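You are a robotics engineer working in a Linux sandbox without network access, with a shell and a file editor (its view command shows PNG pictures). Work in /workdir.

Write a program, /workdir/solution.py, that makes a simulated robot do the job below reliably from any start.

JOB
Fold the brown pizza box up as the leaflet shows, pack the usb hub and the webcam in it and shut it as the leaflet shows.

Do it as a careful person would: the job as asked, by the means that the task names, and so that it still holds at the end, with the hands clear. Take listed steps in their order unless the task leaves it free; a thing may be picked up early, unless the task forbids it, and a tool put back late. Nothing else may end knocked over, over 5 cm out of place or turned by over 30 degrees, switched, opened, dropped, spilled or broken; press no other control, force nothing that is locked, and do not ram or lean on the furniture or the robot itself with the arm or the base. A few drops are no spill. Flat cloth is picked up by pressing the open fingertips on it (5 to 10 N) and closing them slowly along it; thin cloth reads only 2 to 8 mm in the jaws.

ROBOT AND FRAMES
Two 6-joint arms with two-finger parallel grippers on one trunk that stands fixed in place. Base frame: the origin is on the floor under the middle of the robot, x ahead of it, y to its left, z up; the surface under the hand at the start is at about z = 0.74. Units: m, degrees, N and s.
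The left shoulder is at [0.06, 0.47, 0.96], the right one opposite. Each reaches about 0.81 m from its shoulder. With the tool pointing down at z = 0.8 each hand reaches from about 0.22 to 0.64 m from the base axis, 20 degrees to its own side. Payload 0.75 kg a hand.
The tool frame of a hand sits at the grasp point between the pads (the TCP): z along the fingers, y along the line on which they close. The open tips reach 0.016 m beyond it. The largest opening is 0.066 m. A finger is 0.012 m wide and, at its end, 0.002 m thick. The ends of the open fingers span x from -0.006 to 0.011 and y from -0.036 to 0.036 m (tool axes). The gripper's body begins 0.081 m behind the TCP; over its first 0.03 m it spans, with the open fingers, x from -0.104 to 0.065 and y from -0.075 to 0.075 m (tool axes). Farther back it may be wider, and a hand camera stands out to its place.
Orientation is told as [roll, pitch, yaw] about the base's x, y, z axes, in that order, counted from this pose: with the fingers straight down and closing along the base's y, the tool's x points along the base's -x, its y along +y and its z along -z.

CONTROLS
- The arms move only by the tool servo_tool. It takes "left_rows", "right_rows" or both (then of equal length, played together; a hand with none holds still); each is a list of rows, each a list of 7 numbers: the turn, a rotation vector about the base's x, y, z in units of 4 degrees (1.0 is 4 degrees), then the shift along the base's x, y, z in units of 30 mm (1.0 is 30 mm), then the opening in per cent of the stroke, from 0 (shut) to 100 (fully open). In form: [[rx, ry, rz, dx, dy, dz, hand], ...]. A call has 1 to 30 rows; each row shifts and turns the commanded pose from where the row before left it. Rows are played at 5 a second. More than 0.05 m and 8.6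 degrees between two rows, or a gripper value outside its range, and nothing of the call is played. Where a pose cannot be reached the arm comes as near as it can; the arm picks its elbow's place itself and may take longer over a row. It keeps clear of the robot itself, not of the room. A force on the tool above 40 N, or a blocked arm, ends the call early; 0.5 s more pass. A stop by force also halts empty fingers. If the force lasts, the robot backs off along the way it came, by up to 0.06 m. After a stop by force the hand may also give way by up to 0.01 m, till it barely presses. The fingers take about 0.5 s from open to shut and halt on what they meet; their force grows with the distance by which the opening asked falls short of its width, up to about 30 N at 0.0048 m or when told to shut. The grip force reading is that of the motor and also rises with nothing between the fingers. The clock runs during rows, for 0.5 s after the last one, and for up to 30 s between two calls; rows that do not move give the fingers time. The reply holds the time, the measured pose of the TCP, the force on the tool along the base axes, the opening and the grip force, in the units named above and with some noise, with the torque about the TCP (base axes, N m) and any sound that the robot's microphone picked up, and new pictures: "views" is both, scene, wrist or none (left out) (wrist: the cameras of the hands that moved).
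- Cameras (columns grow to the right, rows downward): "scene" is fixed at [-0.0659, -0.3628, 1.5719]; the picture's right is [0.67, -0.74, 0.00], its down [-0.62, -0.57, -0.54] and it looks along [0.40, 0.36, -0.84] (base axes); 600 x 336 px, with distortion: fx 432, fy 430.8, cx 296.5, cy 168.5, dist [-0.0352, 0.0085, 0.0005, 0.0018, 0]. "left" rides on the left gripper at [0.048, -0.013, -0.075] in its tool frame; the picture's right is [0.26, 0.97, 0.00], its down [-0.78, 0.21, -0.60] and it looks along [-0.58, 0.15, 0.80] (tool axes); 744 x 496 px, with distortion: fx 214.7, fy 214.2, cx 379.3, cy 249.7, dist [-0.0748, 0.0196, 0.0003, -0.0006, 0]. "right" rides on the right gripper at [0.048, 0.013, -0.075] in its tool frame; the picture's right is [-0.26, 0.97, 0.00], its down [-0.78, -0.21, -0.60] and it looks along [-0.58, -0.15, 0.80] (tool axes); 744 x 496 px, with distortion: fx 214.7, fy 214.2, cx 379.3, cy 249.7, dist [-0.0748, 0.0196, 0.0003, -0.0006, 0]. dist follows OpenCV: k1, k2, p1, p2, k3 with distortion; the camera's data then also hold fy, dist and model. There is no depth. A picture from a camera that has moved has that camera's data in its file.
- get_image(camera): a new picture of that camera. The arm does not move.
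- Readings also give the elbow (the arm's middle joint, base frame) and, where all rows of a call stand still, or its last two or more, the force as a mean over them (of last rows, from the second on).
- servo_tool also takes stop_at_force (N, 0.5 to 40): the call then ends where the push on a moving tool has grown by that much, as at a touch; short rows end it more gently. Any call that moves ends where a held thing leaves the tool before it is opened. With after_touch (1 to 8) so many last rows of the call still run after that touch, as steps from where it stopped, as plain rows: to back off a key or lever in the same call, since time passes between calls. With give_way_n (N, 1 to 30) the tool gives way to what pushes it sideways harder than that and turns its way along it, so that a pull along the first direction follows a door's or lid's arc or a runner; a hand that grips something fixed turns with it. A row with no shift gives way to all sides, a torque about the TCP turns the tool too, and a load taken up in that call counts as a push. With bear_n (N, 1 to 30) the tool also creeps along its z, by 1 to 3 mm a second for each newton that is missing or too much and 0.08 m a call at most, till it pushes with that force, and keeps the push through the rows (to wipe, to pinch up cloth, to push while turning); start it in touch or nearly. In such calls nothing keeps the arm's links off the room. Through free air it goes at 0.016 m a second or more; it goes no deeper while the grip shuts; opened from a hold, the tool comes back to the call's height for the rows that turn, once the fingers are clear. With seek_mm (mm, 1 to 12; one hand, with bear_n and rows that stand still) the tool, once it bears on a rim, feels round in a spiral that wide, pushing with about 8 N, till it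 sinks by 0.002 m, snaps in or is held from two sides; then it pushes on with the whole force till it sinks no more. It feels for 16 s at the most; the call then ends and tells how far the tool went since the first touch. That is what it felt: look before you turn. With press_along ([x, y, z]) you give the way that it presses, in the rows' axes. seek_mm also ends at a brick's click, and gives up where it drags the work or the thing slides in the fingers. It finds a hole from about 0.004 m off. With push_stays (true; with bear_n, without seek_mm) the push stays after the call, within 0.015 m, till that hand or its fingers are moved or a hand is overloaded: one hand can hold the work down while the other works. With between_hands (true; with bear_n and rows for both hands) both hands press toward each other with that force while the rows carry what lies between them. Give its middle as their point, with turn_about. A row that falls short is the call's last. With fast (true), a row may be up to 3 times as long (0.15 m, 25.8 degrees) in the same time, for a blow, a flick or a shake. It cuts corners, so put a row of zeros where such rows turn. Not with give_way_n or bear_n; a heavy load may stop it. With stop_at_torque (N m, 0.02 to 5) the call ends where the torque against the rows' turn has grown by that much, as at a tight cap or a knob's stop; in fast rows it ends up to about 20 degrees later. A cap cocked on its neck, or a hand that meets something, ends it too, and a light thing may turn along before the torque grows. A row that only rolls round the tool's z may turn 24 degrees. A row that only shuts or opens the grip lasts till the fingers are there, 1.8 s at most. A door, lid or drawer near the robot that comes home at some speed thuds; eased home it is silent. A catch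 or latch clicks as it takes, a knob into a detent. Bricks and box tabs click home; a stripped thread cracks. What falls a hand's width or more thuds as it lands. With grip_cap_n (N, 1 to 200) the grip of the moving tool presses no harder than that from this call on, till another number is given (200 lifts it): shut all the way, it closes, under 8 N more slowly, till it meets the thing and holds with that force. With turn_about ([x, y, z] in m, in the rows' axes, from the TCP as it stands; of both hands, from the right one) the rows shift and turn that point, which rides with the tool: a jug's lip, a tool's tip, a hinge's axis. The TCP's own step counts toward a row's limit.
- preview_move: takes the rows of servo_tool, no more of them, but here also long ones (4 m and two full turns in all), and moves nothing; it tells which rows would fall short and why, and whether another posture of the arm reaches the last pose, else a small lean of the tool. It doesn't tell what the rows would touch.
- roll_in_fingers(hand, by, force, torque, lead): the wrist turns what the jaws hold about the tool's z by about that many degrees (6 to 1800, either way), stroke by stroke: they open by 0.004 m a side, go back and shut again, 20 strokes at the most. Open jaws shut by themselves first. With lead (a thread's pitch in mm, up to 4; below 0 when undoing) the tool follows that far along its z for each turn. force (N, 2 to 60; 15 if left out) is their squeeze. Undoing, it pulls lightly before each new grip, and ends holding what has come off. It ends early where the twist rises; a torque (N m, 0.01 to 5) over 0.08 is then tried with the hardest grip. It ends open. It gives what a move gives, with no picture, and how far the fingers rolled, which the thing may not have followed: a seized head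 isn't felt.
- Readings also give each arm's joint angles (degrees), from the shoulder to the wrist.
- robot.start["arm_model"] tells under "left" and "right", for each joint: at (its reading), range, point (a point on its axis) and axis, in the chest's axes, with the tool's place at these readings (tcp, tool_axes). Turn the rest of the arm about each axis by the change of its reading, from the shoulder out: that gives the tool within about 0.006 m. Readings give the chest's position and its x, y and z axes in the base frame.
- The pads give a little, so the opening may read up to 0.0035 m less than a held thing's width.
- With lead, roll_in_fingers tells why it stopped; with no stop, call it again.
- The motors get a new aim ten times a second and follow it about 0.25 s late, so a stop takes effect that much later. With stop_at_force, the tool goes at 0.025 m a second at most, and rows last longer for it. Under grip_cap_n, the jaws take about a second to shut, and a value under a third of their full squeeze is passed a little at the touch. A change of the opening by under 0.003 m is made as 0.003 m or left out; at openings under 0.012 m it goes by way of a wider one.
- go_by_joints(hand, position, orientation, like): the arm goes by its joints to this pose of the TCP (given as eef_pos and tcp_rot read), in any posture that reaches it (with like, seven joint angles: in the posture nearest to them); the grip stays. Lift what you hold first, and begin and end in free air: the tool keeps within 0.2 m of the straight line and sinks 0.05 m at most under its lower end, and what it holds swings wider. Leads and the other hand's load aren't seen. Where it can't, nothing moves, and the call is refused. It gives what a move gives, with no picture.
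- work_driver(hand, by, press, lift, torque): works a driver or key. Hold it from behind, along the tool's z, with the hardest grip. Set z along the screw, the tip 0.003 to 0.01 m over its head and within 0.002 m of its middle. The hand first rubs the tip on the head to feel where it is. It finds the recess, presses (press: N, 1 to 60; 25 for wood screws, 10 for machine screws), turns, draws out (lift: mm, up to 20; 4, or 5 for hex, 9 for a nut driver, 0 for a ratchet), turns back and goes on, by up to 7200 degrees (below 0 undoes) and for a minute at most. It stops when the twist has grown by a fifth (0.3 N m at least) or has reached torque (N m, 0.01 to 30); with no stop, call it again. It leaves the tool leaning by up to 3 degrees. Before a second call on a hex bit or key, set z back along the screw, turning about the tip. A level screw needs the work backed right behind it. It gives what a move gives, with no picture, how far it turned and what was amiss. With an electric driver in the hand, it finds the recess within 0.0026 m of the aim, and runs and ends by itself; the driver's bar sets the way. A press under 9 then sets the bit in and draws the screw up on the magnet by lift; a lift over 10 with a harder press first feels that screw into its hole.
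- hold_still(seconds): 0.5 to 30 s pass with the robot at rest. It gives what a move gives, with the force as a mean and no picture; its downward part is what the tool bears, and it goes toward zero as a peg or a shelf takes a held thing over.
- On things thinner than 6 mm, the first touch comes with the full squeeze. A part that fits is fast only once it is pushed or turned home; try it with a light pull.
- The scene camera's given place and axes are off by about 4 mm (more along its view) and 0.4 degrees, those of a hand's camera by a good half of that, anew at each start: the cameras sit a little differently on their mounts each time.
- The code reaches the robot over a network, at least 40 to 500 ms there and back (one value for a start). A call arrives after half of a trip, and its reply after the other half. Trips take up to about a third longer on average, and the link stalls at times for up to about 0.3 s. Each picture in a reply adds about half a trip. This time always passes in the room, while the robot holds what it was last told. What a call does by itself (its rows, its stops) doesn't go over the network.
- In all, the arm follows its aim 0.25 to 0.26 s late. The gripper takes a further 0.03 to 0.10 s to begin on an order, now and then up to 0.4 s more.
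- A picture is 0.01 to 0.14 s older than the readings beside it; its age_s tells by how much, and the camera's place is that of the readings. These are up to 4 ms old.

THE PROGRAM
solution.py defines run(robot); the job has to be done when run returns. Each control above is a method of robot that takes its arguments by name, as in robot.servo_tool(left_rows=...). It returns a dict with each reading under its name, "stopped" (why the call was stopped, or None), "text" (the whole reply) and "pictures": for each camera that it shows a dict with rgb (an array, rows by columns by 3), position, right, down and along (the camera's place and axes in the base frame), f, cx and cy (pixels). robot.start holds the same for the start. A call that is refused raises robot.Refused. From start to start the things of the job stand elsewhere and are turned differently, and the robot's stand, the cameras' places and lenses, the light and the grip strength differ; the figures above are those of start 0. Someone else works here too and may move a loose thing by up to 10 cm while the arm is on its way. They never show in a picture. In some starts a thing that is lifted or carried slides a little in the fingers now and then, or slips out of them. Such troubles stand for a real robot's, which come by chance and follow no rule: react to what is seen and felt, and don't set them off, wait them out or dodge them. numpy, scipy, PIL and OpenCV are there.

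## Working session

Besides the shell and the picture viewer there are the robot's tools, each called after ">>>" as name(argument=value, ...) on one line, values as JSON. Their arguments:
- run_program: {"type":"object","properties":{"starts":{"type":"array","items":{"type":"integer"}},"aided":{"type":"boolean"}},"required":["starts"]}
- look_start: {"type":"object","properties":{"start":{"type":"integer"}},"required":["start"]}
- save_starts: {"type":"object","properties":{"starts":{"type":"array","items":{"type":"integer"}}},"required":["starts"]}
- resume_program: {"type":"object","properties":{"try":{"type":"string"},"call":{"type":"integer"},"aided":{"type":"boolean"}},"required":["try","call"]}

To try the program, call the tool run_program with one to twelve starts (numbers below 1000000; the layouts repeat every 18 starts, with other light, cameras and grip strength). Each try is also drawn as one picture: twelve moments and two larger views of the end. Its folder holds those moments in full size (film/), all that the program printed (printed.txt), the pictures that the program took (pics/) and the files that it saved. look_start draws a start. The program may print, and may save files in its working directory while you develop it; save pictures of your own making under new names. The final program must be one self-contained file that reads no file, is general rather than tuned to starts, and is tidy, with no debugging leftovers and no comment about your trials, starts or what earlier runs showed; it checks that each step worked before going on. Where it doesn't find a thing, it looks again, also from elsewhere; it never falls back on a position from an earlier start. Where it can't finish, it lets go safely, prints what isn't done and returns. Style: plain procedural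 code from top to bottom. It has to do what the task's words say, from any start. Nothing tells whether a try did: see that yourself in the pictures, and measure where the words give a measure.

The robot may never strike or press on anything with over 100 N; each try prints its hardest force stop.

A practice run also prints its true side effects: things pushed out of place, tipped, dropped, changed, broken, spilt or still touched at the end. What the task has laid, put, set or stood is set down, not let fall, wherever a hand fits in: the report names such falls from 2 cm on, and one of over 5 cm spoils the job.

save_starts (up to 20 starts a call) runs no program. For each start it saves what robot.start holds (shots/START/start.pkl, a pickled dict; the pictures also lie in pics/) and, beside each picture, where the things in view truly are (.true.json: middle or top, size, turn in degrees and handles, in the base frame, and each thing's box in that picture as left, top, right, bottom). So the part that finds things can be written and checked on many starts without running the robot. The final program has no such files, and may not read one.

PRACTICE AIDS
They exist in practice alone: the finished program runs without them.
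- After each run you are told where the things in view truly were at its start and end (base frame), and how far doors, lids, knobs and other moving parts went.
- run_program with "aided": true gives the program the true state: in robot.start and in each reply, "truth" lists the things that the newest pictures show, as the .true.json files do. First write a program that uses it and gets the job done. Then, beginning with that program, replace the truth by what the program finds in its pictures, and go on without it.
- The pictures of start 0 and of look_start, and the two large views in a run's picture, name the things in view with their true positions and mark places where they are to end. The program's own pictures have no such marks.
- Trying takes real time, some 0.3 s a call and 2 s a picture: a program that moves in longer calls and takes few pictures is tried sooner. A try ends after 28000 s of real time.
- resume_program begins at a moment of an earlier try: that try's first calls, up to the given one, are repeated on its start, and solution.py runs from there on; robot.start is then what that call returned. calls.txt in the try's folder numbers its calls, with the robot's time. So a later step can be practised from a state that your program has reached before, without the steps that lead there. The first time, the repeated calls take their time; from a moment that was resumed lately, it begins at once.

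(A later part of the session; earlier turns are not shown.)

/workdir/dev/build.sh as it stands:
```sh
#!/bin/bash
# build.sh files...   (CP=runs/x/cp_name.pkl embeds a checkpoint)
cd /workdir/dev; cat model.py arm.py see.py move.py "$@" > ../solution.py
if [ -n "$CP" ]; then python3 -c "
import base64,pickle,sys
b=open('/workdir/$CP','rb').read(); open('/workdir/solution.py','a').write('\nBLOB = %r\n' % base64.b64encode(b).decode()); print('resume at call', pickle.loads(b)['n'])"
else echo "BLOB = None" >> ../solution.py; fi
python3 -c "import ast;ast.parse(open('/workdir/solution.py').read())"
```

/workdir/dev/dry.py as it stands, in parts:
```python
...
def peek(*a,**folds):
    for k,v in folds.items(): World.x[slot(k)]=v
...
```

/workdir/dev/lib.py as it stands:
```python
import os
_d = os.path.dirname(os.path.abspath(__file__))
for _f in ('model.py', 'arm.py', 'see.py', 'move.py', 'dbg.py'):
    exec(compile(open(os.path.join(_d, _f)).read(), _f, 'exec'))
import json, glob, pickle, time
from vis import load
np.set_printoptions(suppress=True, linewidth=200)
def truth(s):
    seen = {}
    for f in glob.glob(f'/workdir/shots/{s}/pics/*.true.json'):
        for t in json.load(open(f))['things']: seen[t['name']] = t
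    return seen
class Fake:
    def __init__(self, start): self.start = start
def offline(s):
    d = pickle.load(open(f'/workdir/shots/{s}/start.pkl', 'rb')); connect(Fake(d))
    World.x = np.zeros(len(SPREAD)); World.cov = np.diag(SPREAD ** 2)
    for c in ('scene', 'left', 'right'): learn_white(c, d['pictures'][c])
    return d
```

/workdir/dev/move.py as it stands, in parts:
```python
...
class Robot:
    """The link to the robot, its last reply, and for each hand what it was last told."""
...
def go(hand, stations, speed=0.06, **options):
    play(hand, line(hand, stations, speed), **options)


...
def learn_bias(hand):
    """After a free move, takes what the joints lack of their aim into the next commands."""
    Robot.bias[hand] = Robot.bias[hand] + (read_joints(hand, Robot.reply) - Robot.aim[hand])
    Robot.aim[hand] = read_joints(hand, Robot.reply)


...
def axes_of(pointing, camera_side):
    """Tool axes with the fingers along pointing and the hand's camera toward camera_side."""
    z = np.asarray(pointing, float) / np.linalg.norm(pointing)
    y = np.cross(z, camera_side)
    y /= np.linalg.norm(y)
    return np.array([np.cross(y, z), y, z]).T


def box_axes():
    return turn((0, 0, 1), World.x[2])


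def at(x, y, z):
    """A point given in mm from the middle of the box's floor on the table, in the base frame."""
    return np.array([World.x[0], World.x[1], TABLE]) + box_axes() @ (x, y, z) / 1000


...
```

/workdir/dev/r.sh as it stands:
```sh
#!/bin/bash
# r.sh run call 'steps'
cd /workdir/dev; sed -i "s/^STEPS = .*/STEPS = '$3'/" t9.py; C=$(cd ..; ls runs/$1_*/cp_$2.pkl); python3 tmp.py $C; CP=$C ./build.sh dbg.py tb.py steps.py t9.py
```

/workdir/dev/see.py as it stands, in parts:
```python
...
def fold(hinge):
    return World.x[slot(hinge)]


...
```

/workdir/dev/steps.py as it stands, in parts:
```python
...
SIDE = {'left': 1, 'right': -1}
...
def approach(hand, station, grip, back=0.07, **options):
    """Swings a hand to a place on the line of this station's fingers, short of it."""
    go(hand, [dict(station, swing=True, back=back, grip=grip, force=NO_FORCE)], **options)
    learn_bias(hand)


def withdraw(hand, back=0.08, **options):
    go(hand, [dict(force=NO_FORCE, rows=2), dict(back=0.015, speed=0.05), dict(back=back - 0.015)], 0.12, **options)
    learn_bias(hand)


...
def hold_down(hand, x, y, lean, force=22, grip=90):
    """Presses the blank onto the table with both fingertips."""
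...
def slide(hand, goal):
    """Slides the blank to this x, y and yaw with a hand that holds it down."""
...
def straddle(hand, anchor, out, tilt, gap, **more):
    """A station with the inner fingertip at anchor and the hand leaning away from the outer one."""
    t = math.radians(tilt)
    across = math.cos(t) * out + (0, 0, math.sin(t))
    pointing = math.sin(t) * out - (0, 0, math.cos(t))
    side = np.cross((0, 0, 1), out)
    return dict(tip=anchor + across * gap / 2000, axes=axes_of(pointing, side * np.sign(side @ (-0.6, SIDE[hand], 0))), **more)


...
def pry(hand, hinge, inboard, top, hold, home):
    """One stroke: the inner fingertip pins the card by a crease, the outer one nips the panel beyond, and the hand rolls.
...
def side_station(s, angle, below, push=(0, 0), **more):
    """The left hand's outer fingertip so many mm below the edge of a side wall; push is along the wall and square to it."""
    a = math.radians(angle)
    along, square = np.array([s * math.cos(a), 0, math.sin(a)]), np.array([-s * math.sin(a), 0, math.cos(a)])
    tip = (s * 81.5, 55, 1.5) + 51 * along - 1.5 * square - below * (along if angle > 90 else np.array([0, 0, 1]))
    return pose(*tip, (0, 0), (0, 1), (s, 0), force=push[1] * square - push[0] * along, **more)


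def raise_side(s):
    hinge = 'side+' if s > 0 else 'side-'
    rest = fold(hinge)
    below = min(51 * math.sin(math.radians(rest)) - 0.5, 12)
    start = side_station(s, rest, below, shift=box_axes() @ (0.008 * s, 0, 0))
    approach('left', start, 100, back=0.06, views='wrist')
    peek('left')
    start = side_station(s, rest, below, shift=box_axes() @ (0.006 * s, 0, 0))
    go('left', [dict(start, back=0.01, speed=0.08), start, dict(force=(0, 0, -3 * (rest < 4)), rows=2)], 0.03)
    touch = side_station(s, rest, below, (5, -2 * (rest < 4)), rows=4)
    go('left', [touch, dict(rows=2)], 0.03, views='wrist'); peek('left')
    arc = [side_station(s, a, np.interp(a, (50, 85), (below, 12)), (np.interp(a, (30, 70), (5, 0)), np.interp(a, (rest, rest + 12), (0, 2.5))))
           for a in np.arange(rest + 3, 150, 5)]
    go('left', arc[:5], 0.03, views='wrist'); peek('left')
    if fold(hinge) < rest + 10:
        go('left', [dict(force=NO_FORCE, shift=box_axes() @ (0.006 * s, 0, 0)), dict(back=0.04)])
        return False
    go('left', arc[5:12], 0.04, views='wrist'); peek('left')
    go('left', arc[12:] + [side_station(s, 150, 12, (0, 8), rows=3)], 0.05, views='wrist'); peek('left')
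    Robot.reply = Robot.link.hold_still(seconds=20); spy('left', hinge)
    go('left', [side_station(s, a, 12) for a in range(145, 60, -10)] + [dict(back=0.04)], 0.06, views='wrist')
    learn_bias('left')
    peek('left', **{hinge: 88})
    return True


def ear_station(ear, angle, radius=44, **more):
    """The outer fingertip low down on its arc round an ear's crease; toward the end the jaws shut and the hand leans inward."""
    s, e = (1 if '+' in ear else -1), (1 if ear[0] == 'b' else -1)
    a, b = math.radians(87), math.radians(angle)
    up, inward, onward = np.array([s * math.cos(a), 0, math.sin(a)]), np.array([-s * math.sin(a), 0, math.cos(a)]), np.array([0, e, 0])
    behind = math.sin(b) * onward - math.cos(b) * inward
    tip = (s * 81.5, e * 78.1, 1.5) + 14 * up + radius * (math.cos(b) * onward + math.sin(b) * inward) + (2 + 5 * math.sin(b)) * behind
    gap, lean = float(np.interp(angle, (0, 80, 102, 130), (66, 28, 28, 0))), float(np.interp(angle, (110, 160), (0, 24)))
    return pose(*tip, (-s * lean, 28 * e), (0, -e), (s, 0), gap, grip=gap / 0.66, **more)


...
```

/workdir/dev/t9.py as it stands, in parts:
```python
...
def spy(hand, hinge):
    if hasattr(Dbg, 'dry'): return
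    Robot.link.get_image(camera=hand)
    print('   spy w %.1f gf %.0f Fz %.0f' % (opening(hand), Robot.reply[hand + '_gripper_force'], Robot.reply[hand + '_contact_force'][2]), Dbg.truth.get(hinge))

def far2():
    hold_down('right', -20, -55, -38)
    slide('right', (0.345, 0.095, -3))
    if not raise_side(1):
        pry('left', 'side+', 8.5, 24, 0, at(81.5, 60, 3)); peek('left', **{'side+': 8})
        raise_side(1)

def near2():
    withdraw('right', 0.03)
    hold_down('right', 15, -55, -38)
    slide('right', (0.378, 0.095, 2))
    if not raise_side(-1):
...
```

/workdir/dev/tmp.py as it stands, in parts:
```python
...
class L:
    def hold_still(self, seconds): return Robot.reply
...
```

```bash
cd /workdir/dev; cat see.py dbg.py rd.py
```

```text
HANDS = ('left', 'right')
BOX, FOLDS = slice(0, 3), slice(3, 17)
ERRORS = {'left': slice(17, 41), 'right': slice(41, 65), 'scene': slice(65, 71)}
# A hand's errors: joint zeros, turn and shift of the shoulder, of the camera on its mount, and a local rest.
HAND_SPREAD = np.array([0.02, 0.03, 0.03, 0.04, 0.04, 0.04] + [0.012] * 3 + [0.006] * 3
                       + [0.004] * 3 + [0.002] * 3 + [0.003] * 3 + [0.0007] * 3)
SPREAD = np.r_[np.zeros(17), HAND_SPREAD, HAND_SPREAD, [0.007] * 3, [0.004] * 3]


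class World:
    """One estimate with its covariance: the box's x, y and yaw, its folds, and the errors of arms and cameras."""
    x = np.zeros(len(SPREAD))
    cov = np.diag(SPREAD ** 2)
    white = {}


def doubt(index, spread, value=None):
    """Forgets what is known of some entries, but for a value and its spread."""
    index = np.arange(len(World.x))[index]
    World.cov[index, :] = 0
    World.cov[:, index] = 0
    World.cov[index, index] = np.square(spread)
    if value is not None:
        World.x[index] = value


def loosen(index, spread):
    index = np.arange(len(World.x))[index]
    World.cov[index, index] += np.square(spread)


def slot(hinge):
    return FOLDS.start + HINGES.index(hinge)


def fold(hinge):
    return World.x[slot(hinge)]


def frames_now(**folds):
    return panel_frames(World.x[BOX], dict(zip(HINGES, World.x[FOLDS]), **folds))


def true_tool(hand, q):
    """Where the TCP truly is at these joint readings, the tool's axes and the Jacobian."""
    arm, e = Robot.arms[hand], World.x[ERRORS[hand]]
    p, R, J, _ = arm.forward(q + e[:6])
    stand = from_rotvec(e[6:9])
    return arm.points[1] + stand @ (p - arm.points[1]) + e[9:12] + e[21:24], from_rotvec(e[18:21]) @ stand @ R, J


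def descends(name, hinge):
    return name == hinge or (name != 'base' and descends(PANELS[name][0], hinge))


CARRIES = np.array([[descends(n, h) for h in HINGES] for n in NAMES])


def learn_white(name, cam):
    """The colour of the table in this camera, from the commonest bright tint on the table's plane."""
    h, w = cam['rgb'].shape[:2]
    v, u = np.mgrid[2:h:5, 2:w:5].reshape(2, -1)
    rays = rays_of(cam, np.c_[u, v])
    spot = cam['position'] + rays * ((TABLE - cam['position'][2]) / np.minimum(rays[:, 2:], -1e-3))
    colour = cv2.blur(cam['rgb'], (5, 5))[v, u].astype(float) + 1
    keep = (spot[:, 0] > 0.15) & (spot[:, 0] < 0.65) & (np.abs(spot[:, 1] - 0.1) < 0.5)
    colour = colour[keep]
    colour = colour[colour[:, 2] >= np.percentile(colour[:, 2], 85)]
    World.white[name] = np.median(colour / colour[:, 1:2], 0)


def prepare(name, reply):
    """A camera's picture in a reply, with maps of how brown and how light each pixel is."""
    cam = reply['pictures'][name]
    rgb = cv2.GaussianBlur(cam['rgb'].astype(np.float32), (0, 0), 0.8) / World.white[name].astype(np.float32)
    view = dict(cam, name=name, balanced=rgb, tint=rgb[..., 0] - rgb[..., 2], light=rgb.mean(2))
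    if name in HANDS:
        p, R = read_pose(name, reply)
        view['q'] = read_joints(name, reply)
        view['mount'] = R.T @ np.array([cam['position'] - p, cam['right'], cam['down'], cam['along']]).T
    return view


def cardness(tint, light):
    """+1 on card, -1 on bright grey, 0 where it is too dark to tell."""
    return np.clip((tint / (light + 2) - 0.2) / 0.12, -1, 1) * np.clip((light - 38) / 14, 0, 1)


def sample(image, uv):
    flat = uv.reshape(-1, uv.shape[-2], 2).astype(np.float32)
    out = cv2.remap(image, flat[..., 0], flat[..., 1], cv2.INTER_LINEAR, borderMode=cv2.BORDER_CONSTANT, borderValue=0)
    return out.reshape(uv.shape[:-1] + image.shape[2:])


def true_camera(view):
    """The camera as estimated; 'levers' tells how each of its errors turns and shifts it."""
    e = World.x[ERRORS[view['name']]]
    if view['name'] == 'scene':
        place, axes = view['position'] + e[3:], from_rotvec(e[:3]) @ np.array([view['right'], view['down'], view['along']]).T
        levers = np.eye(6)
    else:
        p, R, J = true_tool(view['name'], view['q'])
        place, axes = p + R @ (view['mount'][:, 0] + e[15:18]), R @ from_rotvec(e[12:15]) @ view['mount'][:, 1:]
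        eye, none = np.eye(3), np.zeros((3, 3))
        shoulder = Robot.arms[view['name']].points[1]
        levers = np.block([[J[3:], eye, none, R, none, eye, none],
                           [J[:3] + np.cross(J[3:].T, place - p).T, np.cross(eye, place - shoulder).T, eye, none, R,
                            np.cross(eye, place - p).T, eye]])
    return dict(view, position=place, right=axes[:, 0], down=axes[:, 1], along=axes[:, 2], levers=levers)


def table_map(view, image, height=TABLE, step=0.004):
    """An image laid onto a level plane; rows run along x from 0, columns along y from -0.5."""
    x, y = np.mgrid[0:0.8:step, -0.5:0.75:step]
    return sample(image, project(true_camera(view), np.stack([x, y, np.full_like(x, height)], -1)))


def find_blank(views):
    """Slides and turns the blank's outline over the brown on the table; gives the share that fits."""
    step, half = 0.004, 90
    seen = np.clip(sum(table_map(v, cardness(v['tint'], v['light']), TABLE + CARD) for v in views), -1, 1)
    seen = cv2.copyMakeBorder(seen, half, half, half, half, cv2.BORDER_CONSTANT, value=0)
    grid = np.moveaxis(np.mgrid[-half:half + 1, -half:half + 1], 0, -1) * step
    best = (-1, None)
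    for yaw in range(-180, 180, 3):
        inside = (label_at(grid @ turn((0, 0, 1), yaw)[:2, :2]) >= 0).astype(np.float32)
        shape = 2 * inside - cv2.dilate(inside, np.ones((9, 9)))
        score = cv2.matchTemplate(seen, shape, cv2.TM_CCORR) / np.abs(shape).sum()
        i, j = np.unravel_index(score.argmax(), score.shape)
        if score[i, j] > best[0]:
            best = (score[i, j], np.array([i * step, j * step - 0.5, yaw]))
    doubt(BOX, (0.012, 0.012, 3), best[1])
    return best[0]


def visible_edges(cam, frames):
    """The model's edge points that this camera sees: panel, place, pixel, outward normal and kind.

    Kind 0 stands against something else than card, 1 against card, and 2 is a crease that is nearly flat."""
    Rs, ps = frames
    R, eye = Rs[E_PANEL], cam['position']
    mid = ps[E_PANEL] + np.einsum('nij,nj->ni', R[:, :, :2], E_PLACE)
    along = np.einsum('nij,nj->ni', R[:, :, :2], E_ALONG)
    face = R[:, :, 2] * np.sign(np.einsum('ni,ni->n', R[:, :, 2], eye - mid))[:, None]
    out = np.cross(along, R[:, :, 2])
    sight = (eye - mid) / np.linalg.norm(eye - mid, axis=1)[:, None]
    crease = E_ACROSS >= 0
    shows_cut = (np.einsum('ni,ni->n', out, sight) > 0) & ~crease
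    point = mid + face * np.where(shows_cut, -CARD / 2, CARD / 2)[:, None]
    uv = project(cam, point)
    tangent = project(cam, point + 0.001 * along) - uv
    size = np.linalg.norm(tangent, axis=1)
    normal = np.c_[tangent[:, 1], -tangent[:, 0]] / np.maximum(size, 1e-6)[:, None]
    normal *= np.sign(np.einsum('ni,ni->n', normal, project(cam, point + 0.001 * out) - uv) + 1e-12)[:, None]
    h, w = cam['rgb'].shape[:2]
    ok = (uv[:, 0] > 4) & (uv[:, 0] < w - 5) & (uv[:, 1] > 4) & (uv[:, 1] < h - 5) & (size > 0.15)
    index = np.flatnonzero(ok)
    if len(index) == 0:
        return index, point[index], uv[index], normal[index], index
    first, reach = cast(frames, eye, mid[index] - 0.0015 * out[index] - eye)
    shown = (first == E_PANEL[index]) | ((1 - reach) * np.linalg.norm(mid[index] - eye, axis=1) < 0.0025)
    beyond, _ = cast(frames, eye, rays_of(cam, uv[index] + 3 * normal[index]))
    bend = np.einsum('ni,ni->n', R[index, :, 2], Rs[E_ACROSS[index], :, 2])
    kind = np.where(beyond < 0, 0, np.where(crease[index] & (bend > 0.95), 2, 1))
    twice = crease[index] & (beyond == E_ACROSS[index]) & (E_ACROSS[index] > E_PANEL[index])
    keep = shown & ~twice
    index = index[keep]
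    return E_PANEL[index], point[index], uv[index], normal[index], kind[keep]


def edge_strength(view, uv, normal, kind, reach):
    """How much the picture looks like each edge, at each whole pixel along its normal."""
    offsets = np.arange(-reach - 4, reach + 5)
    tangent = np.c_[-normal[:, 1], normal[:, 0]]
    spots = uv[:, None, None] + normal[:, None, None] * offsets[:, None] + tangent[:, None, None] * np.array([-2, 0, 2])[:, None, None]
    tint, light = sample(view['tint'], spots).mean(1), sample(view['light'], spots).mean(1)
    n = 2 * reach + 1

    def at(a, shift):
        return a[:, 4 + shift:4 + shift + n]
    card = cardness(tint, light)
    inner, outer = (at(card, -3) + at(card, -4)) / 2, np.minimum(at(card, 2), np.minimum(at(card, 3), at(card, 4)))
    against_table = (at(tint, -1) - at(tint, 1)) / (0.2 * at(light, -3) + 4) * np.clip(inner * 2, 0, 1) * np.clip(-outer * 2, 0, 1)
    both = np.clip(2 * np.minimum(at(card, -3), at(card, 3)), 0, 1)
    against_card = np.abs(at(light, -1) - at(light, 1)) / (0.1 * at(light, 0) + 3) * both
    line = (np.minimum(at(light, -4), at(light, 4)) - at(light, 0)) / (0.08 * at(light, 0) + 2) * both
    return np.choose(kind[:, None], [against_table, against_card, line])


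def match_edges(cam, frames, reach):
    """For each visible edge point, how far along its normal the picture has that edge, and how surely."""
    panel, point, uv, normal, kind = visible_edges(cam, frames)
    if len(panel) == 0:
        return panel, point, uv, normal, np.zeros(0), np.zeros(0)
    strength = edge_strength(cam, uv, normal, kind, reach + 1)
    offsets = np.arange(-reach, reach + 1)
    peaks = (strength[:, 1:-1] >= strength[:, :-2]) & (strength[:, 1:-1] >= strength[:, 2:])
    best = (np.minimum(strength[:, 1:-1], 1) * peaks * (1 - 0.5 * np.abs(offsets) / reach)).argmax(1)
    rows = np.arange(len(best))
    a, b, c = strength[rows, best], strength[rows, best + 1], strength[rows, best + 2]
    offset = offsets[best] + np.clip(0.5 * (a - c) / np.minimum(a - 2 * b + c, -1e-6), -0.5, 0.5)
    sure = np.clip((b - 0.25) / 0.4, 0, 1) * peaks[rows, best] * np.choose(kind, [1.0, 0.5 * (reach <= 8), 0.3 * (reach <= 4)])
    return panel, point, uv, normal, offset, sure


def hinge_lines(frames):
    Rs, ps = frames
    axes = np.array([Rs[NAMES.index(h)] @ (*PANELS[h][2], 0) for h in HINGES])
    points = np.array([ps[NAMES.index(h)] + Rs[NAMES.index(h)] @ (*PANELS[h][1], 0) / 1000 for h in HINGES])
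    return axes, points


def fit(views, reaches=(16, 10, 6, 4, 3, 3)):
    """Updates the estimate till the model's edges lie on those of the pictures.

    Gives how many edge points agree at the end, and how many were in sight."""
    prior, size = World.x.copy(), len(World.x)
    for reach in reaches:
        frames = frames_now()
        axes, pivots = hinge_lines(frames)
        blocks = []
        for view in views:
            cam = true_camera(view)
            panel, point, uv, normal, offset, sure = match_edges(cam, frames, reach)
            pull = np.stack([np.einsum('ni,ni->n', project(cam, point + 1e-4 * e) - uv, normal) / 1e-4 for e in np.eye(3)], 1)
            J = np.zeros((len(panel), size))
            J[:, :2] = pull[:, :2]
            J[:, 2] = np.radians(np.cross(point - (*World.x[:2], 0), pull)[:, 2])
            J[:, FOLDS] = np.radians(np.einsum('nhi,hi->nh', np.cross(point[:, None] - pivots, pull[:, None]), axes)) * CARRIES[panel]
            J[:, ERRORS[view['name']]] = -np.c_[np.cross(point - cam['position'], pull), pull] @ cam['levers']
            blocks.append((J, offset, sure))
        J, offset, sure = (np.concatenate(b) for b in zip(*blocks))
        miss = offset
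        offset = offset + J @ (World.x - prior)
        for scale in (reach, reach / 2, reach / 4, max(reach / 6, 0.8)):
            weight = sure / (1 + (miss / scale) ** 2) ** 2 / (1 + reach / 3) ** 2
            cov = np.linalg.solve(np.eye(size) + World.cov @ (J.T @ (J * weight[:, None])), World.cov)
            change = cov @ (J.T @ (weight * offset))
            miss = offset - J @ change
        World.x = prior + change
    World.cov = (cov + cov.T) / 2
    return float(np.sum(sure * (np.abs(miss) < 1.5))), len(sure)


FINGER_OUTLINE = np.array([(-12.57, 2.87, -19), (-0.79, -0.23, 15.52), (9.0, 0.2, 16.56), (16.27, 15.09, -19)]) / 1000


def seat_camera(view, opening):
    """Finds how a hand's camera sits on its mount from the outline of the open fingers in its picture."""
    shares = (np.linspace(0.05, 0.9, 12), np.linspace(0.25, 0.75, 5), np.linspace(0.1, 0.95, 12))
    half = np.array([(a + (b - a) * t + (0, opening / 2, 0), (b - a) / np.linalg.norm(b - a))
                     for a, b, ts in zip(FINGER_OUTLINE, FINGER_OUTLINE[1:], shares) for t in ts])
    points, along = np.r_[half, half * (1, -1, 1)].transpose(1, 0, 2)
    middles = np.sign(points) * (0, opening / 2 + 0.003, 0) + (0.004, 0, 0)
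    spread, e = HAND_SPREAD[12:18], np.zeros(6)

    def pixels(e, points):
        right, down, ahead = (from_rotvec(e[:3]) @ view['mount'][:, 1:]).T
        return project(dict(view, position=view['mount'][:, 0] + e[3:], right=right, down=down, along=ahead), points)
    for reach in (14, 10, 6, 4, 3, 3):
        uv = pixels(e, points)
        normal = (pixels(e, points + 0.001 * along) - uv)[:, ::-1] * (1, -1)
        normal *= (np.sign(np.sum((uv - pixels(e, middles)) * normal, 1)) / np.linalg.norm(normal, axis=1))[:, None]
        offsets = np.arange(-reach, reach + 0.1, 0.25)
        light = sample(view['light'], uv[:, None] + normal[:, None] * offsets[:, None])
        rise = light[:, 4:] - light[:, :-4]
        J = np.stack([np.sum((pixels(e + 1e-5 * k, points) - uv) * normal, 1) / 1e-5 for k in np.eye(6)], 1)
        miss = offsets[2:-2][rise.argmax(1)]
        offset, sure = miss + J @ e, np.clip((rise.max(1) - 4) / 8, 0, 1)
        for scale in (reach, reach / 2, max(reach / 4, 0.7)):
            weight = sure / (1 + (miss / scale) ** 2) ** 2
            cov = np.linalg.inv(np.diag(spread ** -2.0) + J.T @ (J * weight[:, None]))
            e = cov @ (J.T @ (weight * offset))
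            miss = offset - J @ e
    if np.sum(sure * (np.abs(miss) < 1)) > 0.4 * len(points):
        index = np.arange(12, 18) + ERRORS[view['name']].start
        World.x[index], World.cov[np.ix_(index, index)] = e, cov

import pickle
LOG = []


def overlay(view, scale=1.5, gain=1.4):
    im = cv2.resize(np.clip(view['rgb'][:, :, ::-1] * gain, 0, 255).astype(np.uint8), None, fx=scale, fy=scale, interpolation=cv2.INTER_CUBIC)
    panel, point, uv, normal, offset, sure = match_edges(true_camera(view), frames_now(), 3)
    for p, o, s in zip(uv, offset, sure):
        col = (0, 255, 0) if s > 0.1 and abs(o) < 1.5 else (0, 0, 255)
        cv2.circle(im, tuple(np.round(((p + 0.5) * scale - 0.5) * 4).astype(int)), 4, col, -1, shift=2)
    return im


def in_box(p):
    return box_axes().T @ (p - at(0, 0, 0)) * 1000


class Dbg:
    calls = 0
    looks = 0
    quiet = False


def fmt(a, d=1):
    return '(' + ' '.join('%.*f' % (d, v) for v in a) + ')'


def true_folds(reply):
    out = {}
    names = {'front wall': 'front', 'wall top': 'top', 'inner wall': 'inner', 'back wall': 'back', 'lid': 'lid', 'lid flap': 'flap',
             'right side': 'side+', 'left side': 'side-', 'right front ear': 'fear+', 'left front ear': 'fear-',
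             'right back ear': 'bear+', 'left back ear': 'bear-', 'right lid wing': 'wing+', 'left lid wing': 'wing-'}
    t = reply.get('truth') or []
    for thing in (t['things'] if isinstance(t, dict) else t):
        n = thing['name'][16:]
        if thing['name'].startswith('brown pizza box') and n in names:
            out[names[n]] = thing['now']
        if thing['name'] == 'brown pizza box':
            out['box'] = (*thing['centre'], thing['yaw'], thing['tilt'])
    return out


def trace(paths, call):
    r = Robot.reply
    Dbg.calls += 1
    entry = dict(kind='move', call=Dbg.n, reply={k: v for k, v in r.items() if k != 'pictures'}, x=World.x.copy(), hands={})
    for h in paths:
        entry['hands'][h] = dict(aim=Robot.aim[h], command=Robot.command[h], way=Robot.way[h], bias=Robot.bias[h], force=paths[h][-1][1], q=read_joints(h, r))
        if not Dbg.quiet:
            extra = [l for l in r['text'].split('\n') if not l.startswith(('left', 'right', 'chest', 'clock', 'truth', 'pictures'))]
            print('#%d %.0fs %s %s miss %s w %.0f %s' % (Dbg.n, r['clock'], h[0], fmt(in_box(tip_now(h)[0]), 0), fmt(in_box(tip_now(h)[0]) - in_box(aimed_tip(h)[0]), 0),
                  r[h + '_gripper_width'] * 1000, ' '.join(l for l in extra if not l.startswith('stops so far'))[:200]))
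    for l in r['text'].split('\n'):
        if 'sound' in l or 'click' in l or 'thud' in l: print('   #%d' % Dbg.n, l[:150])
    LOG.append(entry)


def shown(views, result):
    Dbg.looks += 1
    for v in views:
        cv2.imwrite('v%03d_%s.jpg' % (Dbg.looks, v['name']), overlay(v))
    LOG.append(dict(kind='look', call=Dbg.n, n=Dbg.looks, x=World.x.copy(), cov=World.cov.copy(), truth=Dbg.truth,
                    views=[{k: w for k, w in v.items() if k not in ('balanced', 'tint', 'light')} for v in views]))
    t = Dbg.truth
    print('  #%d look %d %s %d/%d' % (Dbg.n, Dbg.looks, ''.join(v['name'][0] for v in views), *result), 'box', fmt(World.x[:3] * (1000, 1000, 1), 0),
          'T', fmt(np.array(t['box']) * (1000, 1000, 1000, 1, 1), 0) if 'box' in t and (np.hypot(*(World.x[:2] - t['box'][:2])) > 0.005 or t['box'][4] > 1) else '',
          ' '.join('%s %.0f%s' % (h, t.get(h, fold(h)), '' if abs(t.get(h, 999) - fold(h)) < 3 else '?' if h not in t else '(est %.0f)' % fold(h)) for h in HINGES if abs(fold(h)) > 1.5 or abs(t.get(h, 0)) > 1.5))


def dump(**more):
    pickle.dump(dict(first={k: Dbg.start[k] for k in ('arm_model', 'chest position', 'chest axes')}, start={}, log=LOG, white=World.white, **more), open('log.pkl', 'wb'))


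class Counted:
    """Counts the calls as calls.txt does, and keeps the newest truth."""
    def __init__(self, robot, n=0):
        self.robot, self.start, self.Refused = robot, robot.start, robot.Refused
        Dbg.n, Dbg.truth = n, true_folds(robot.start)

    def __getattr__(self, name):
        def call(**kw):
            r = getattr(self.robot, name)(**kw)
            Dbg.n += 1
            if r.get('pictures'):
                Dbg.truth = true_folds(r)
            return r
        return call


def checkpoint(name, quiet=False, **more):
    state = dict(n=Dbg.n, looks=Dbg.looks, world={k: v for k, v in vars(World).items() if not k.startswith('__')},
                 robot={k: v for k, v in vars(Robot).items() if not k.startswith('__') and k not in ('link', 'reply', 'arms')},
                 reply={k: v for k, v in Robot.reply.items() if k != 'pictures'},
                 start={k: Dbg.start[k] for k in ('arm_model', 'chest position', 'chest axes')}, more=more)
    pickle.dump(state, open('cp_%s.pkl' % name, 'wb'))
    if not quiet: print('== checkpoint %s at call %d' % (name, Dbg.n))


def restore(robot, blob):
    import base64
    state = pickle.loads(base64.b64decode(blob))
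    for k, v in state['world'].items():
        setattr(World, k, v)
    for k, v in state['robot'].items():
        setattr(Robot, k, v)
    Dbg.start, Dbg.looks = state['start'], state['looks']
    Robot.arms = {h: Arm(state['start'], h) for h in HANDS}
    Robot.link = Counted(robot, state['n'])
    Robot.reply = dict(state['reply'], **{k: v for k, v in robot.start.items() if k != 'pictures'})
    return state['more']
"""rd.py run [first] : the moves of a run, in the box's frame."""
from lib import *
import sys
d = pickle.load(open(glob.glob('/workdir/runs/%s_*/log.pkl' % sys.argv[1])[0], 'rb'))
st = d['start'] if 'arm_model' in d['start'] else pickle.load(open('/workdir/shots/12/start.pkl', 'rb'))
Robot.arms = {h: Arm(d.get('first', st), h) for h in HANDS}
lo, hi = (int(sys.argv[2]) if len(sys.argv) > 2 else 0), (int(sys.argv[3]) if len(sys.argv) > 3 else 999)
for k, e in enumerate(d['log']):
    k = e.get('call', k)
    if not lo <= k <= hi: continue
    World.x = e['x']
    if e['kind'] == 'look':
        print('   look', e['n'], fmt(World.x[:3] * (1000, 1000, 1), 0), {k: round(v) for k, v in e['truth'].items() if k != 'box' and abs(v) > 2}); continue
    r = e['reply']
    for h, s in e['hands'].items():
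        p, R, _ = true_tool(h, s['q']); p2, R2, _ = true_tool(h, s['aim']); z = box_axes().T @ R[:, 2]
        print(k, '%.0fs' % r['clock'], h[0], fmt(in_box(p + R @ TIP), 0), 'miss', fmt((p + R @ TIP - p2 - R2 @ TIP) @ box_axes() * 1000, 0), 'lean', fmt(np.degrees(np.arctan2(-z[:2], -z[2])), 0),
              'w %.0f gf %.0f' % (r[h + '_gripper_width'] * 1000, r[h + '_gripper_force']), 'F', fmt(r[h + '_contact_force'], 0), 'cmd', fmt(s['force'], 0), 'STOP' if r['stopped'] else '')
```

>>> resume_program(try="014_start12", call=7, aided=true)

```text
start 12: the program ran to its end; ended at 128 s after 37 calls; force stops 0; side effects: kit is still touched; picture: runs/040_start12/film.png
truly, at the start (base frame, m): brown pizza box middle [0.358, 0.087, 0.741], turned -5.0 degrees; usb hub middle [0.35, -0.286, 0.748], turned -26.0 degrees; brown pizza box inside top [0.358, 0.088, 0.743], turned -5.0 degrees; webcam middle [0.286, -0.18, 0.749], turned -42.0 degrees; brown pizza box front wall middle [0.349, -0.02, 0.741], turned to -0.0 degrees (shut 90.0, open 0.0); brown pizza box left side middle [0.251, 0.096, 0.741], turned to -0.0 degrees (shut 90.0, open 0.0); brown pizza box wall top middle [0.346, -0.049, 0.741], turned to -0.0 degrees (shut 90.0, open 0.0); brown pizza box right side middle [0.465, 0.077, 0.741], turned to -0.0 degrees (shut 90.0, open 0.0); brown pizza box left front ear middle [0.242, -0.011, 0.741], turned to -0.0 degrees (shut 90.0, open 0.0); brown pizza box inner wall middle [0.344, -0.077, 0.741], turned to -0.0 degrees (shut 90.0, open 0.0); brown pizza box back wall middle [0.368, 0.194, 0.741], turned to -0.0 degrees (shut 90.0, open 0.0); brown pizza box right front ear middle [0.455, -0.03, 0.741], turned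 to -0.0 degrees (shut 90.0, open 0.0); brown pizza box left back ear middle [0.261, 0.202, 0.741], turned to 0.0 degrees (shut 90.0, open 0.0); brown pizza box right back ear middle [0.474, 0.184, 0.741], turned to 0.0 degrees (shut 90.0, open 0.0); hard disk middle [0.405, -0.398, 0.789], turned -90.0 degrees; leaflet middle [0.625, 0.015, 0.873], turned -89.0 degrees
truly, at the end (base frame, m): brown pizza box middle [0.368, 0.105, 0.741], turned 1.0 degrees; usb hub middle [0.35, -0.286, 0.748], turned -26.0 degrees; brown pizza box inside top [0.368, 0.107, 0.743], turned 1.0 degrees; webcam middle [0.286, -0.18, 0.749], turned -42.0 degrees; brown pizza box front wall middle [0.371, -0.002, 0.742], turned to 0.1 degrees (shut 90.0, open 0.0); brown pizza box wall top middle [0.371, -0.031, 0.742], turned to -0.0 degrees (shut 90.0, open 0.0); brown pizza box right front ear middle [0.456, 0.0, 0.767], turned to -0.6 degrees (shut 90.0, open 0.0); brown pizza box left back ear middle [0.258, 0.209, 0.742], turned to 0.3 degrees (shut 90.0, open 0.0); brown pizza box left side middle [0.261, 0.102, 0.742], turned to 0.3 degrees (shut 90.0, open 0.0); brown pizza box right side middle [0.453, 0.107, 0.767], turned to 82.0 degrees (shut 90.0, open 0.0); brown pizza box inner wall middle [0.372, -0.06, 0.742], turned to -0.0 degrees (shut 90.0, open 0.0); brown pizza box left front ear middle [0.264, -0.005, 0.742], turned to 0.2 degrees (shut 90.0, open 0.0); brown pizza box back wall middle [0.365, 0.212, 0.741], turned to 0.0 degrees (shut 90.0, open 0.0); brown pizza box left lid wing middle [0.266, 0.315, 0.742], turned to 0.1 degrees (shut 90.0, open 0.0); brown pizza box right back ear middle [0.451, 0.214, 0.767], turned to -0.6 degrees (shut 90.0, open 0.0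); brown pizza box lid middle [0.363, 0.314, 0.742], turned to -0.0 degrees (shut 90.0, open 0.0)
truly, parts that move: brown pizza box front wall turns from 90 (shut) to 0 (open) degrees: -0 at the start, -0 to 0.2 on the way, 0.1 at the end; brown pizza box left side turns from 90 (shut) to 0 (open) degrees: -0 at the start, -0 to 0.4 on the way, 0.3 at the end; brown pizza box wall top turns from 90 (shut) to 0 (open) degrees: -0 at the start, -0 to -0 on the way, -0 at the end; brown pizza box right side turns from 90 (shut) to 0 (open) degrees: -0 at the start, -0 to 138.3 on the way, 82 at the end; brown pizza box left front ear turns from 90 (shut) to 0 (open) degrees: -0 at the start, -0 to 0.3 on the way, 0.2 at the end; brown pizza box inner wall turns from 90 (shut) to 0 (open) degrees: -0 at the start, -0 to -0 on the way, -0 at the end; brown pizza box back wall turns from 90 (shut) to 0 (open) degrees: -0 at the start, -0.1 to 0.1 on the way, 0 at the end; brown pizza box right front ear turns from 90 (shut) to 0 (open) degrees: -0 at the start, -7.6 to 0.3 on the way, -0.6 at the end
  #8 look 7 r 218/660 box (344 118 -6) T  
  #11 look 8 r 141/606 box (345 96 -4) T  
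  #13 look 9 l 173/420 box (343 97 -4) T  
  #15 look 10 l 154/402 box (342 96 -4) T  
  #16 look 11 l 162/418 box (342 97 -4) T  
     landed 8.1 of 8.5
     felt 19 press 12
     meet 59.2 opening 54.2
  #24 look 12 l 136/469 box (344 99 -3) T  side+ 8
  #25 look 13 l 173/416 box (341 98 -3) T  side+ 8
  #27 look 14 l 151/401 box (341 97 -3) T  side+ 8
  #28 look 15 l 162/408 box (339 97 -2) T  side+ 26
  #29 look 16 l 168/413 box (339 97 -2) T  side+ 58
  #30 look 17 l 145/410 box (338 97 -2) T  side+ 137 fear+ -4 bear+ -4
   spy w 66.1 gf 0 Fz 2 138.3
  #33 look 18 l 180/443 box (337 97 -1) T  side+ 82
== checkpoint far2 at call 33
  #35 look 19 r 162/634 box (337 99 -1) T  side+ 82
  #38 look 20 r 99/580 box (365 104 2) T  side+ 82
  #40 look 21 l 128/390 box (364 103 2) T  side+ 82
  #42 look 22 l 105/338 box (365 102 2) T  side+ 82
  #43 look 23 l 121/367 box (366 103 1) T  side+ 82
TROUBLE the left hand cannot reach [0.258 0.16  0.753]
```

```bash
cd /workdir/dev; python3 - <<'E'
import re
s=open('steps.py').read()
s=s.replace("""    side = np.cross((0, 0, 1), out)
    return dict(tip=anchor + across * gap / 2000, axes=axes_of(pointing, side * np.sign(side @ (-0.6, SIDE[hand], 0))), **more)""",
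"""    side = np.cross((0, 0, 1), out)
    return dict(tip=anchor + across * gap / 2000, axes=axes_of(pointing, side * np.sign(side @ (-0.6, -1, 0))), **more)""")
a=s.index('def raise_side(s):'); b=s.index('def ear_station')
s=s[:a]+'''def raise_side(s):
    hinge = 'side+' if s > 0 else 'side-'
    out = box_axes() @ (s, 0, 0)
    approach('left', straddle('left', at(73 * s, 60, 3), out, -3, 66), 100, views='wrist')
    peek('left')
    pry('left', hinge, 8.5, 24, 0, at(81.5 * s, 60, 3)); peek('left', **{hinge: 8})
    rest = fold(hinge)
    below = min(51 * math.sin(math.radians(rest)) - 0.5, 12)
    start = side_station(s, rest, below, shift=0.006 * out)
    go('left', [dict(start, back=0.02, speed=0.08), start, dict(rows=2)], 0.04)
    touch = side_station(s, rest, below, (5, 0), rows=4)
    arc = [side_station(s, a, np.interp(a, (50, 85, 110, 140), (below, 12, 12, 8)), (np.interp(a, (30, 70), (5, 0)), np.interp(a, (rest, rest + 12), (0, 2.5))))
           for a in np.arange(rest + 3, 145, 5)]
    go('left', [touch, dict(rows=2)] + arc[:5], 0.03, views='wrist'); peek('left')
    go('left', arc[5:] + [side_station(s, 145, 8, (0, 8), rows=3)], 0.05, views='wrist'); peek('left')
    for f in (14, 20, 26):
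        go('left', [dict(force=box_axes() @ (-4 * s, 0, -f), rows=3), dict(rows=3)]); spy('left', hinge)
    Robot.reply = Robot.link.hold_still(seconds=10); spy('left', hinge)
    go('left', [side_station(s, a, 12) for a in range(145, 60, -10)] + [dict(back=0.04)], 0.06, views='wrist')
    learn_bias('left')
    peek('left', **{hinge: 88})
    return True


'''+s[b:]
open('steps.py','w').write(s)
s=open('t9.py').read()
s=s[:s.index('def far2')]+'''def far2():
    hold_down('right', -20, -55, -38)
    slide('right', (0.345, 0.095, -3))
    raise_side(1)

def near2():
    withdraw('right', 0.03)
    hold_down('right', 15, -55, -38)
    slide('right', (0.385, 0.095, 2))
    raise_side(-1)
'''
open('t9.py','w').write(s)
E
./r.sh 014 a 'far2 near2'
```

```text
far2     hands 10 [at(-20 -56 204) r(-20 -59 9)] table 34 platform 56 leaflet 13 body-box 32 bend 19 elbow 71 limit 15 calls 19
near2    hands 10 [at(0 -27 167) l(-23 45 75)] table 34 platform 21 leaflet 59 body-box 5 [r(60 -51 4)fear+] bend 21 elbow 74 limit 18 calls 39

resume at call 7
```

>>> resume_program(try="014_start12", call=7, aided=true)

```text
start 12: the program ran to its end; ended at 135 s after 49 calls; force stops 0; side effects: kit is still touched; picture: runs/041_start12/film.png
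truly, at the start (base frame, m): brown pizza box middle [0.358, 0.087, 0.741], turned -5.0 degrees; usb hub middle [0.35, -0.286, 0.748], turned -26.0 degrees; brown pizza box inside top [0.358, 0.088, 0.743], turned -5.0 degrees; webcam middle [0.286, -0.18, 0.749], turned -42.0 degrees; brown pizza box front wall middle [0.349, -0.02, 0.741], turned to -0.0 degrees (shut 90.0, open 0.0); brown pizza box left side middle [0.251, 0.096, 0.741], turned to -0.0 degrees (shut 90.0, open 0.0); brown pizza box wall top middle [0.346, -0.049, 0.741], turned to -0.0 degrees (shut 90.0, open 0.0); brown pizza box right side middle [0.465, 0.077, 0.741], turned to -0.0 degrees (shut 90.0, open 0.0); brown pizza box left front ear middle [0.242, -0.011, 0.741], turned to -0.0 degrees (shut 90.0, open 0.0); brown pizza box inner wall middle [0.344, -0.077, 0.741], turned to -0.0 degrees (shut 90.0, open 0.0); brown pizza box back wall middle [0.368, 0.194, 0.741], turned to -0.0 degrees (shut 90.0, open 0.0); brown pizza box right front ear middle [0.455, -0.03, 0.741], turned to -0.0 degrees (shut 90.0, open 0.0); brown pizza box left back ear middle [0.261, 0.202, 0.741], turned to 0.0 degrees (shut 90.0, open 0.0); brown pizza box right back ear middle [0.474, 0.184, 0.741], turned to 0.0 degrees (shut 90.0, open 0.0); hard disk middle [0.405, -0.398, 0.789], turned -90.0 degrees; leaflet middle [0.625, 0.015, 0.873], turned -89.0 degrees
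truly, at the end (base frame, m): brown pizza box middle [0.382, 0.105, 0.741], turned -1.0 degrees; usb hub middle [0.35, -0.286, 0.748], turned -26.0 degrees; brown pizza box inside top [0.382, 0.106, 0.743], turned -1.0 degrees; webcam middle [0.286, -0.18, 0.749], turned -42.0 degrees; brown pizza box front wall middle [0.381, -0.003, 0.742], turned to 0.2 degrees (shut 90.0, open 0.0); brown pizza box wall top middle [0.38, -0.031, 0.742], turned to -0.0 degrees (shut 90.0, open 0.0); brown pizza box inner wall middle [0.38, -0.06, 0.742], turned to -0.0 degrees (shut 90.0, open 0.0); brown pizza box right front ear middle [0.488, -0.004, 0.742], turned to 0.3 degrees (shut 90.0, open 0.0); brown pizza box left back ear middle [0.277, 0.213, 0.745], turned to 0.3 degrees (shut 90.0, open 0.0); brown pizza box left side middle [0.275, 0.106, 0.745], turned to 8.5 degrees (shut 90.0, open 0.0); brown pizza box right side middle [0.489, 0.103, 0.742], turned to 0.3 degrees (shut 90.0, open 0.0); brown pizza box back wall middle [0.384, 0.212, 0.742], turned to 0.0 degrees (shut 90.0, open 0.0); brown pizza box left front ear middle [0.274, -0.001, 0.745], turned to 0.2 degrees (shut 90.0, open 0.0); brown pizza box left lid wing middle [0.289, 0.319, 0.742], turned to 0.1 degrees (shut 90.0, open 0.0); brown pizza box lid middle [0.386, 0.314, 0.742], turned to -0.1 degrees (shut 90.0, open 0.0); brown pizza box right back ear middle [0.491, 0.21, 0.742], turned to 0.3 degrees (shut 90.0, open 0.0)
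truly, parts that move: brown pizza box front wall turns from 90 (shut) to 0 (open) degrees: -0 at the start, -0 to 0.3 on the way, 0.2 at the end; brown pizza box left side turns from 90 (shut) to 0 (open) degrees: -0 at the start, -0 to 27.6 on the way, 8.5 at the end; brown pizza box wall top turns from 90 (shut) to 0 (open) degrees: -0 at the start, -0 to -0 on the way, -0 at the end; brown pizza box right side turns from 90 (shut) to 0 (open) degrees: -0 at the start, -0 to 0.4 on the way, 0.3 at the end; brown pizza box left front ear turns from 90 (shut) to 0 (open) degrees: -0 at the start, -0 to 0.3 on the way, 0.2 at the end; brown pizza box inner wall turns from 90 (shut) to 0 (open) degrees: -0 at the start, -0 to -0 on the way, -0 at the end; brown pizza box back wall turns from 90 (shut) to 0 (open) degrees: -0 at the start, -0.1 to 0.1 on the way, 0 at the end; brown pizza box right front ear turns from 90 (shut) to 0 (open) degrees: -0 at the start, -0 to 0.3 on the way, 0.3 at the end
  #8 look 7 r 218/660 box (344 118 -6) T  
  #11 look 8 r 141/606 box (345 96 -4) T  
  #13 look 9 l 185/425 box (343 97 -4) T  
     landed 8.8 of 8.5
     felt 23 press 9
     meet 59.8 opening 53.4
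  #19 look 10 l 184/423 box (342 97 -4) T  
  #21 look 11 l 160/417 box (342 97 -4) T  
  #22 look 12 l 148/419 box (342 95 -4) T  
   spy w 65.8 gf 0 Fz 2 0.0
   spy w 65.8 gf 0 Fz 3 0.0
   spy w 66.1 gf 0 Fz 7 0.0
   spy w 66.1 gf 0 Fz 7 0.0
  #31 look 13 l 186/432 box (342 96 -4) T  
== checkpoint far2 at call 31
  #33 look 14 r 215/646 box (342 98 -4) T  
  #36 look 15 r 138/609 box (376 103 1) T  
  #38 look 16 l 160/403 box (375 101 1) T  
     landed 6.8 of 8.5
     felt 24 press 9
     meet 57.9 opening 51.3
  #44 look 17 l 141/391 box (375 101 1) T  side- 8
  #46 look 18 l 97/353 box (381 103 -1) T  side- 21
  #47 look 19 l 137/399 box (381 103 -1) T  side- 8
   spy w 65.8 gf 0 Fz 3 8.4
   spy w 65.8 gf 0 Fz 2 8.5
   spy w 65.8 gf 0 Fz 12 8.5
   spy w 66.1 gf 0 Fz 8 8.5
  #56 look 20 l 166/412 box (382 103 -1) T  side- 8
== checkpoint near2 at call 56
```

```bash
cd /workdir/dev; python3 rd.py 041 9 24; python3 rd.py 041 35 49; echo; python3 rd.py 040 17 32
```

```text
9 25s r (-19 -55 6) miss (1 0 2) lean (-0 -38) w 59 gf 0 F (-3 -8 22) cmd (0 0 -12) 
10 26s r (-19 -55 6) miss (1 0 2) lean (-1 -38) w 59 gf 0 F (-2 -7 20) cmd (0 0 -12) 
11 28s r (-14 -80 6) miss (-1 -1 2) lean (2 -38) w 59 gf 0 F (4 5 8) cmd (0 0 -12) 
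   look 8 (345 96 -4) {}
12 30s r (-20 -58 6) miss (-1 -2 2) lean (0 -38) w 59 gf 0 F (1 5 17) cmd (0 0 -20) 
13 36s l (112 59 69) miss (2 -1 -3) lean (0 -2) w 66 gf 0 F (-10 8 -0) cmd (0 0 0) 
   look 9 (343 97 -4) {}
14 38s l (107 60 17) miss (0 -0 3) lean (3 0) w 66 gf 0 F (3 -2 3) cmd (0 0 0) 
15 39s l (105 62 1) miss (-1 2 -0) lean (3 -0) w 65 gf 0 F (-7 5 23) cmd (0 0 -12) 
16 40s l (108 62 1) miss (5 2 -0) lean (3 -0) w 59 gf 0 F (10 -5 7) cmd (0 0 -9) 
17 42s l (106 62 1) miss (3 2 -1) lean (3 -0) w 53 gf 3 F (9 -5 8) cmd (0 0 -9) 
18 44s l (102 62 14) miss (2 2 -0) lean (-24 -1) w 52 gf 0 F (8 -8 4) cmd (0 0 -9) 
19 47s l (107 63 69) miss (1 3 -4) lean (1 -1) w 66 gf 0 F (0 0 -5) cmd (0 0 0) 
   look 10 (342 97 -4) {}
20 50s l (106 54 2) miss (0 -1 2) lean (0 -0) w 66 gf 0 F (-0 1 11) cmd (0 0 0) 
21 53s l (82 42 14) miss (-14 -13 -6) lean (1 -0) w 66 gf 0 F (8 -7 -5) cmd (-6 0 0) 
   look 11 (342 97 -4) {}
22 59s l (1 48 23) miss (-13 -7 -4) lean (1 -1) w 66 gf 0 F (1 -3 2) cmd (-5 0 -7) 
   look 12 (342 95 -4) {}
23 61s l (-3 53 16) miss (-18 -3 -11) lean (2 -2) w 66 gf 0 F (-1 1 2) cmd (-4 0 -14) 
35 86s r (12 -56 6) miss (-3 -1 2) lean (-0 -38) w 59 gf 0 F (-3 -6 20) cmd (0 0 -13) 
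36 88s r (55 -52 6) miss (-8 1 2) lean (5 -37) w 59 gf 0 F (-10 -11 24) cmd (0 0 -13) 
   look 15 (376 103 1) {}
37 90s r (17 -60 6) miss (-8 2 2) lean (1 -37) w 58 gf 0 F (-6 -8 20) cmd (0 0 -10) 
38 92s l (-111 55 79) miss (-1 -5 8) lean (-3 0) w 66 gf 0 F (5 -8 -3) cmd (0 0 0) 
   look 16 (375 101 1) {}
39 93s l (-105 65 14) miss (2 5 0) lean (-3 0) w 66 gf 0 F (2 -3 2) cmd (0 0 0) 
40 95s l (-108 61 2) miss (-2 1 1) lean (-3 0) w 66 gf 0 F (-4 7 24) cmd (0 0 -12) 
41 96s l (-109 61 1) miss (-7 1 -0) lean (-3 -0) w 56 gf 0 F (-8 8 20) cmd (0 0 -9) 
42 98s l (-107 61 1) miss (-5 1 -0) lean (-3 -0) w 51 gf 4 F (-6 7 19) cmd (0 0 -9) 
43 100s l (-104 61 13) miss (-5 1 0) lean (24 -0) w 50 gf 1 F (-10 10 23) cmd (0 0 -9) 
44 104s l (-107 60 70) miss (-1 -0 -3) lean (-0 -0) w 66 gf 0 F (-1 0 -5) cmd (0 0 0) 
   look 17 (375 101 1) {'side-': 8}
45 106s l (-105 54 3) miss (0 -1 2) lean (-0 0) w 66 gf 0 F (-1 2 15) cmd (0 0 0) 
46 109s l (-88 61 15) miss (5 6 -5) lean (0 -1) w 66 gf 0 F (-4 2 -9) cmd (5 0 -0) 
   look 18 (381 103 -1) {'side-': 21}
47 115s l (-8 67 18) miss (6 12 -9) lean (0 -1) w 66 gf 0 F (-6 5 2) cmd (5 -0 -7) 
   look 19 (381 103 -1) {'side-': 8}
48 118s l (-12 70 12) miss (3 14 -16) lean (1 -1) w 66 gf 0 F (-0 1 3) cmd (4 -0 -14) 

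17 44s l (103 56 58) miss (1 1 -2) lean (0 0) w 66 gf 0 F (-0 2 -5) cmd (0 0 0) 
18 48s l (105 55 37) miss (-2 -5 24) lean (2 4) w 66 gf 0 F (-9 6 1) cmd (0 0 0) 
19 52s l (106 60 13) miss (-1 0 0) lean (5 2) w 66 gf 0 F (-8 6 3) cmd (0 0 0) 
20 54s l (106 59 1) miss (0 -1 -0) lean (3 0) w 66 gf 0 F (0 0 19) cmd (0 0 -12) 
21 55s l (106 60 1) miss (3 -0 -0) lean (3 0) w 57 gf 0 F (12 -9 6) cmd (0 0 -12) 
22 56s l (105 60 1) miss (3 -0 -0) lean (3 0) w 54 gf 7 F (13 -10 5) cmd (0 0 -12) 
23 59s l (101 61 14) miss (1 1 -0) lean (-23 1) w 52 gf 4 F (12 -8 3) cmd (0 0 -12) 
24 62s l (107 61 70) miss (1 1 -3) lean (0 0) w 66 gf 0 F (-1 1 -5) cmd (0 0 0) 
   look 12 (344 99 -3) {'side+': 8}
25 69s l (108 56 58) miss (0 1 -2) lean (-1 -1) w 66 gf 0 F (-8 7 0) cmd (0 0 0) 
   look 13 (341 98 -3) {'side+': 8}
26 71s l (109 52 6) miss (4 -3 6) lean (-1 0) w 66 gf 0 F (2 -2 3) cmd (0 0 0) 
27 73s l (99 50 4) miss (-0 -5 3) lean (-1 1) w 66 gf 0 F (13 -5 -4) cmd (-5 0 -1) 
   look 14 (341 97 -3) {'side+': 8}
28 75s l (93 52 19) miss (-0 -3 -1) lean (-0 -0) w 66 gf 0 F (15 -6 -6) cmd (-6 0 -0) 
   look 15 (339 97 -2) {'side+': 26}
29 78s l (76 53 41) miss (3 -2 2) lean (-0 0) w 66 gf 0 F (13 -8 -6) cmd (-2 0 1) 
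   look 16 (339 97 -2) {'side+': 58}
30 82s l (19 50 31) miss (3 -5 8) lean (-1 1) w 66 gf 0 F (13 -8 2) cmd (-4 0 -7) 
   look 17 (338 97 -2) {'side+': 137, 'bear+': -4, 'fear+': -4}
```

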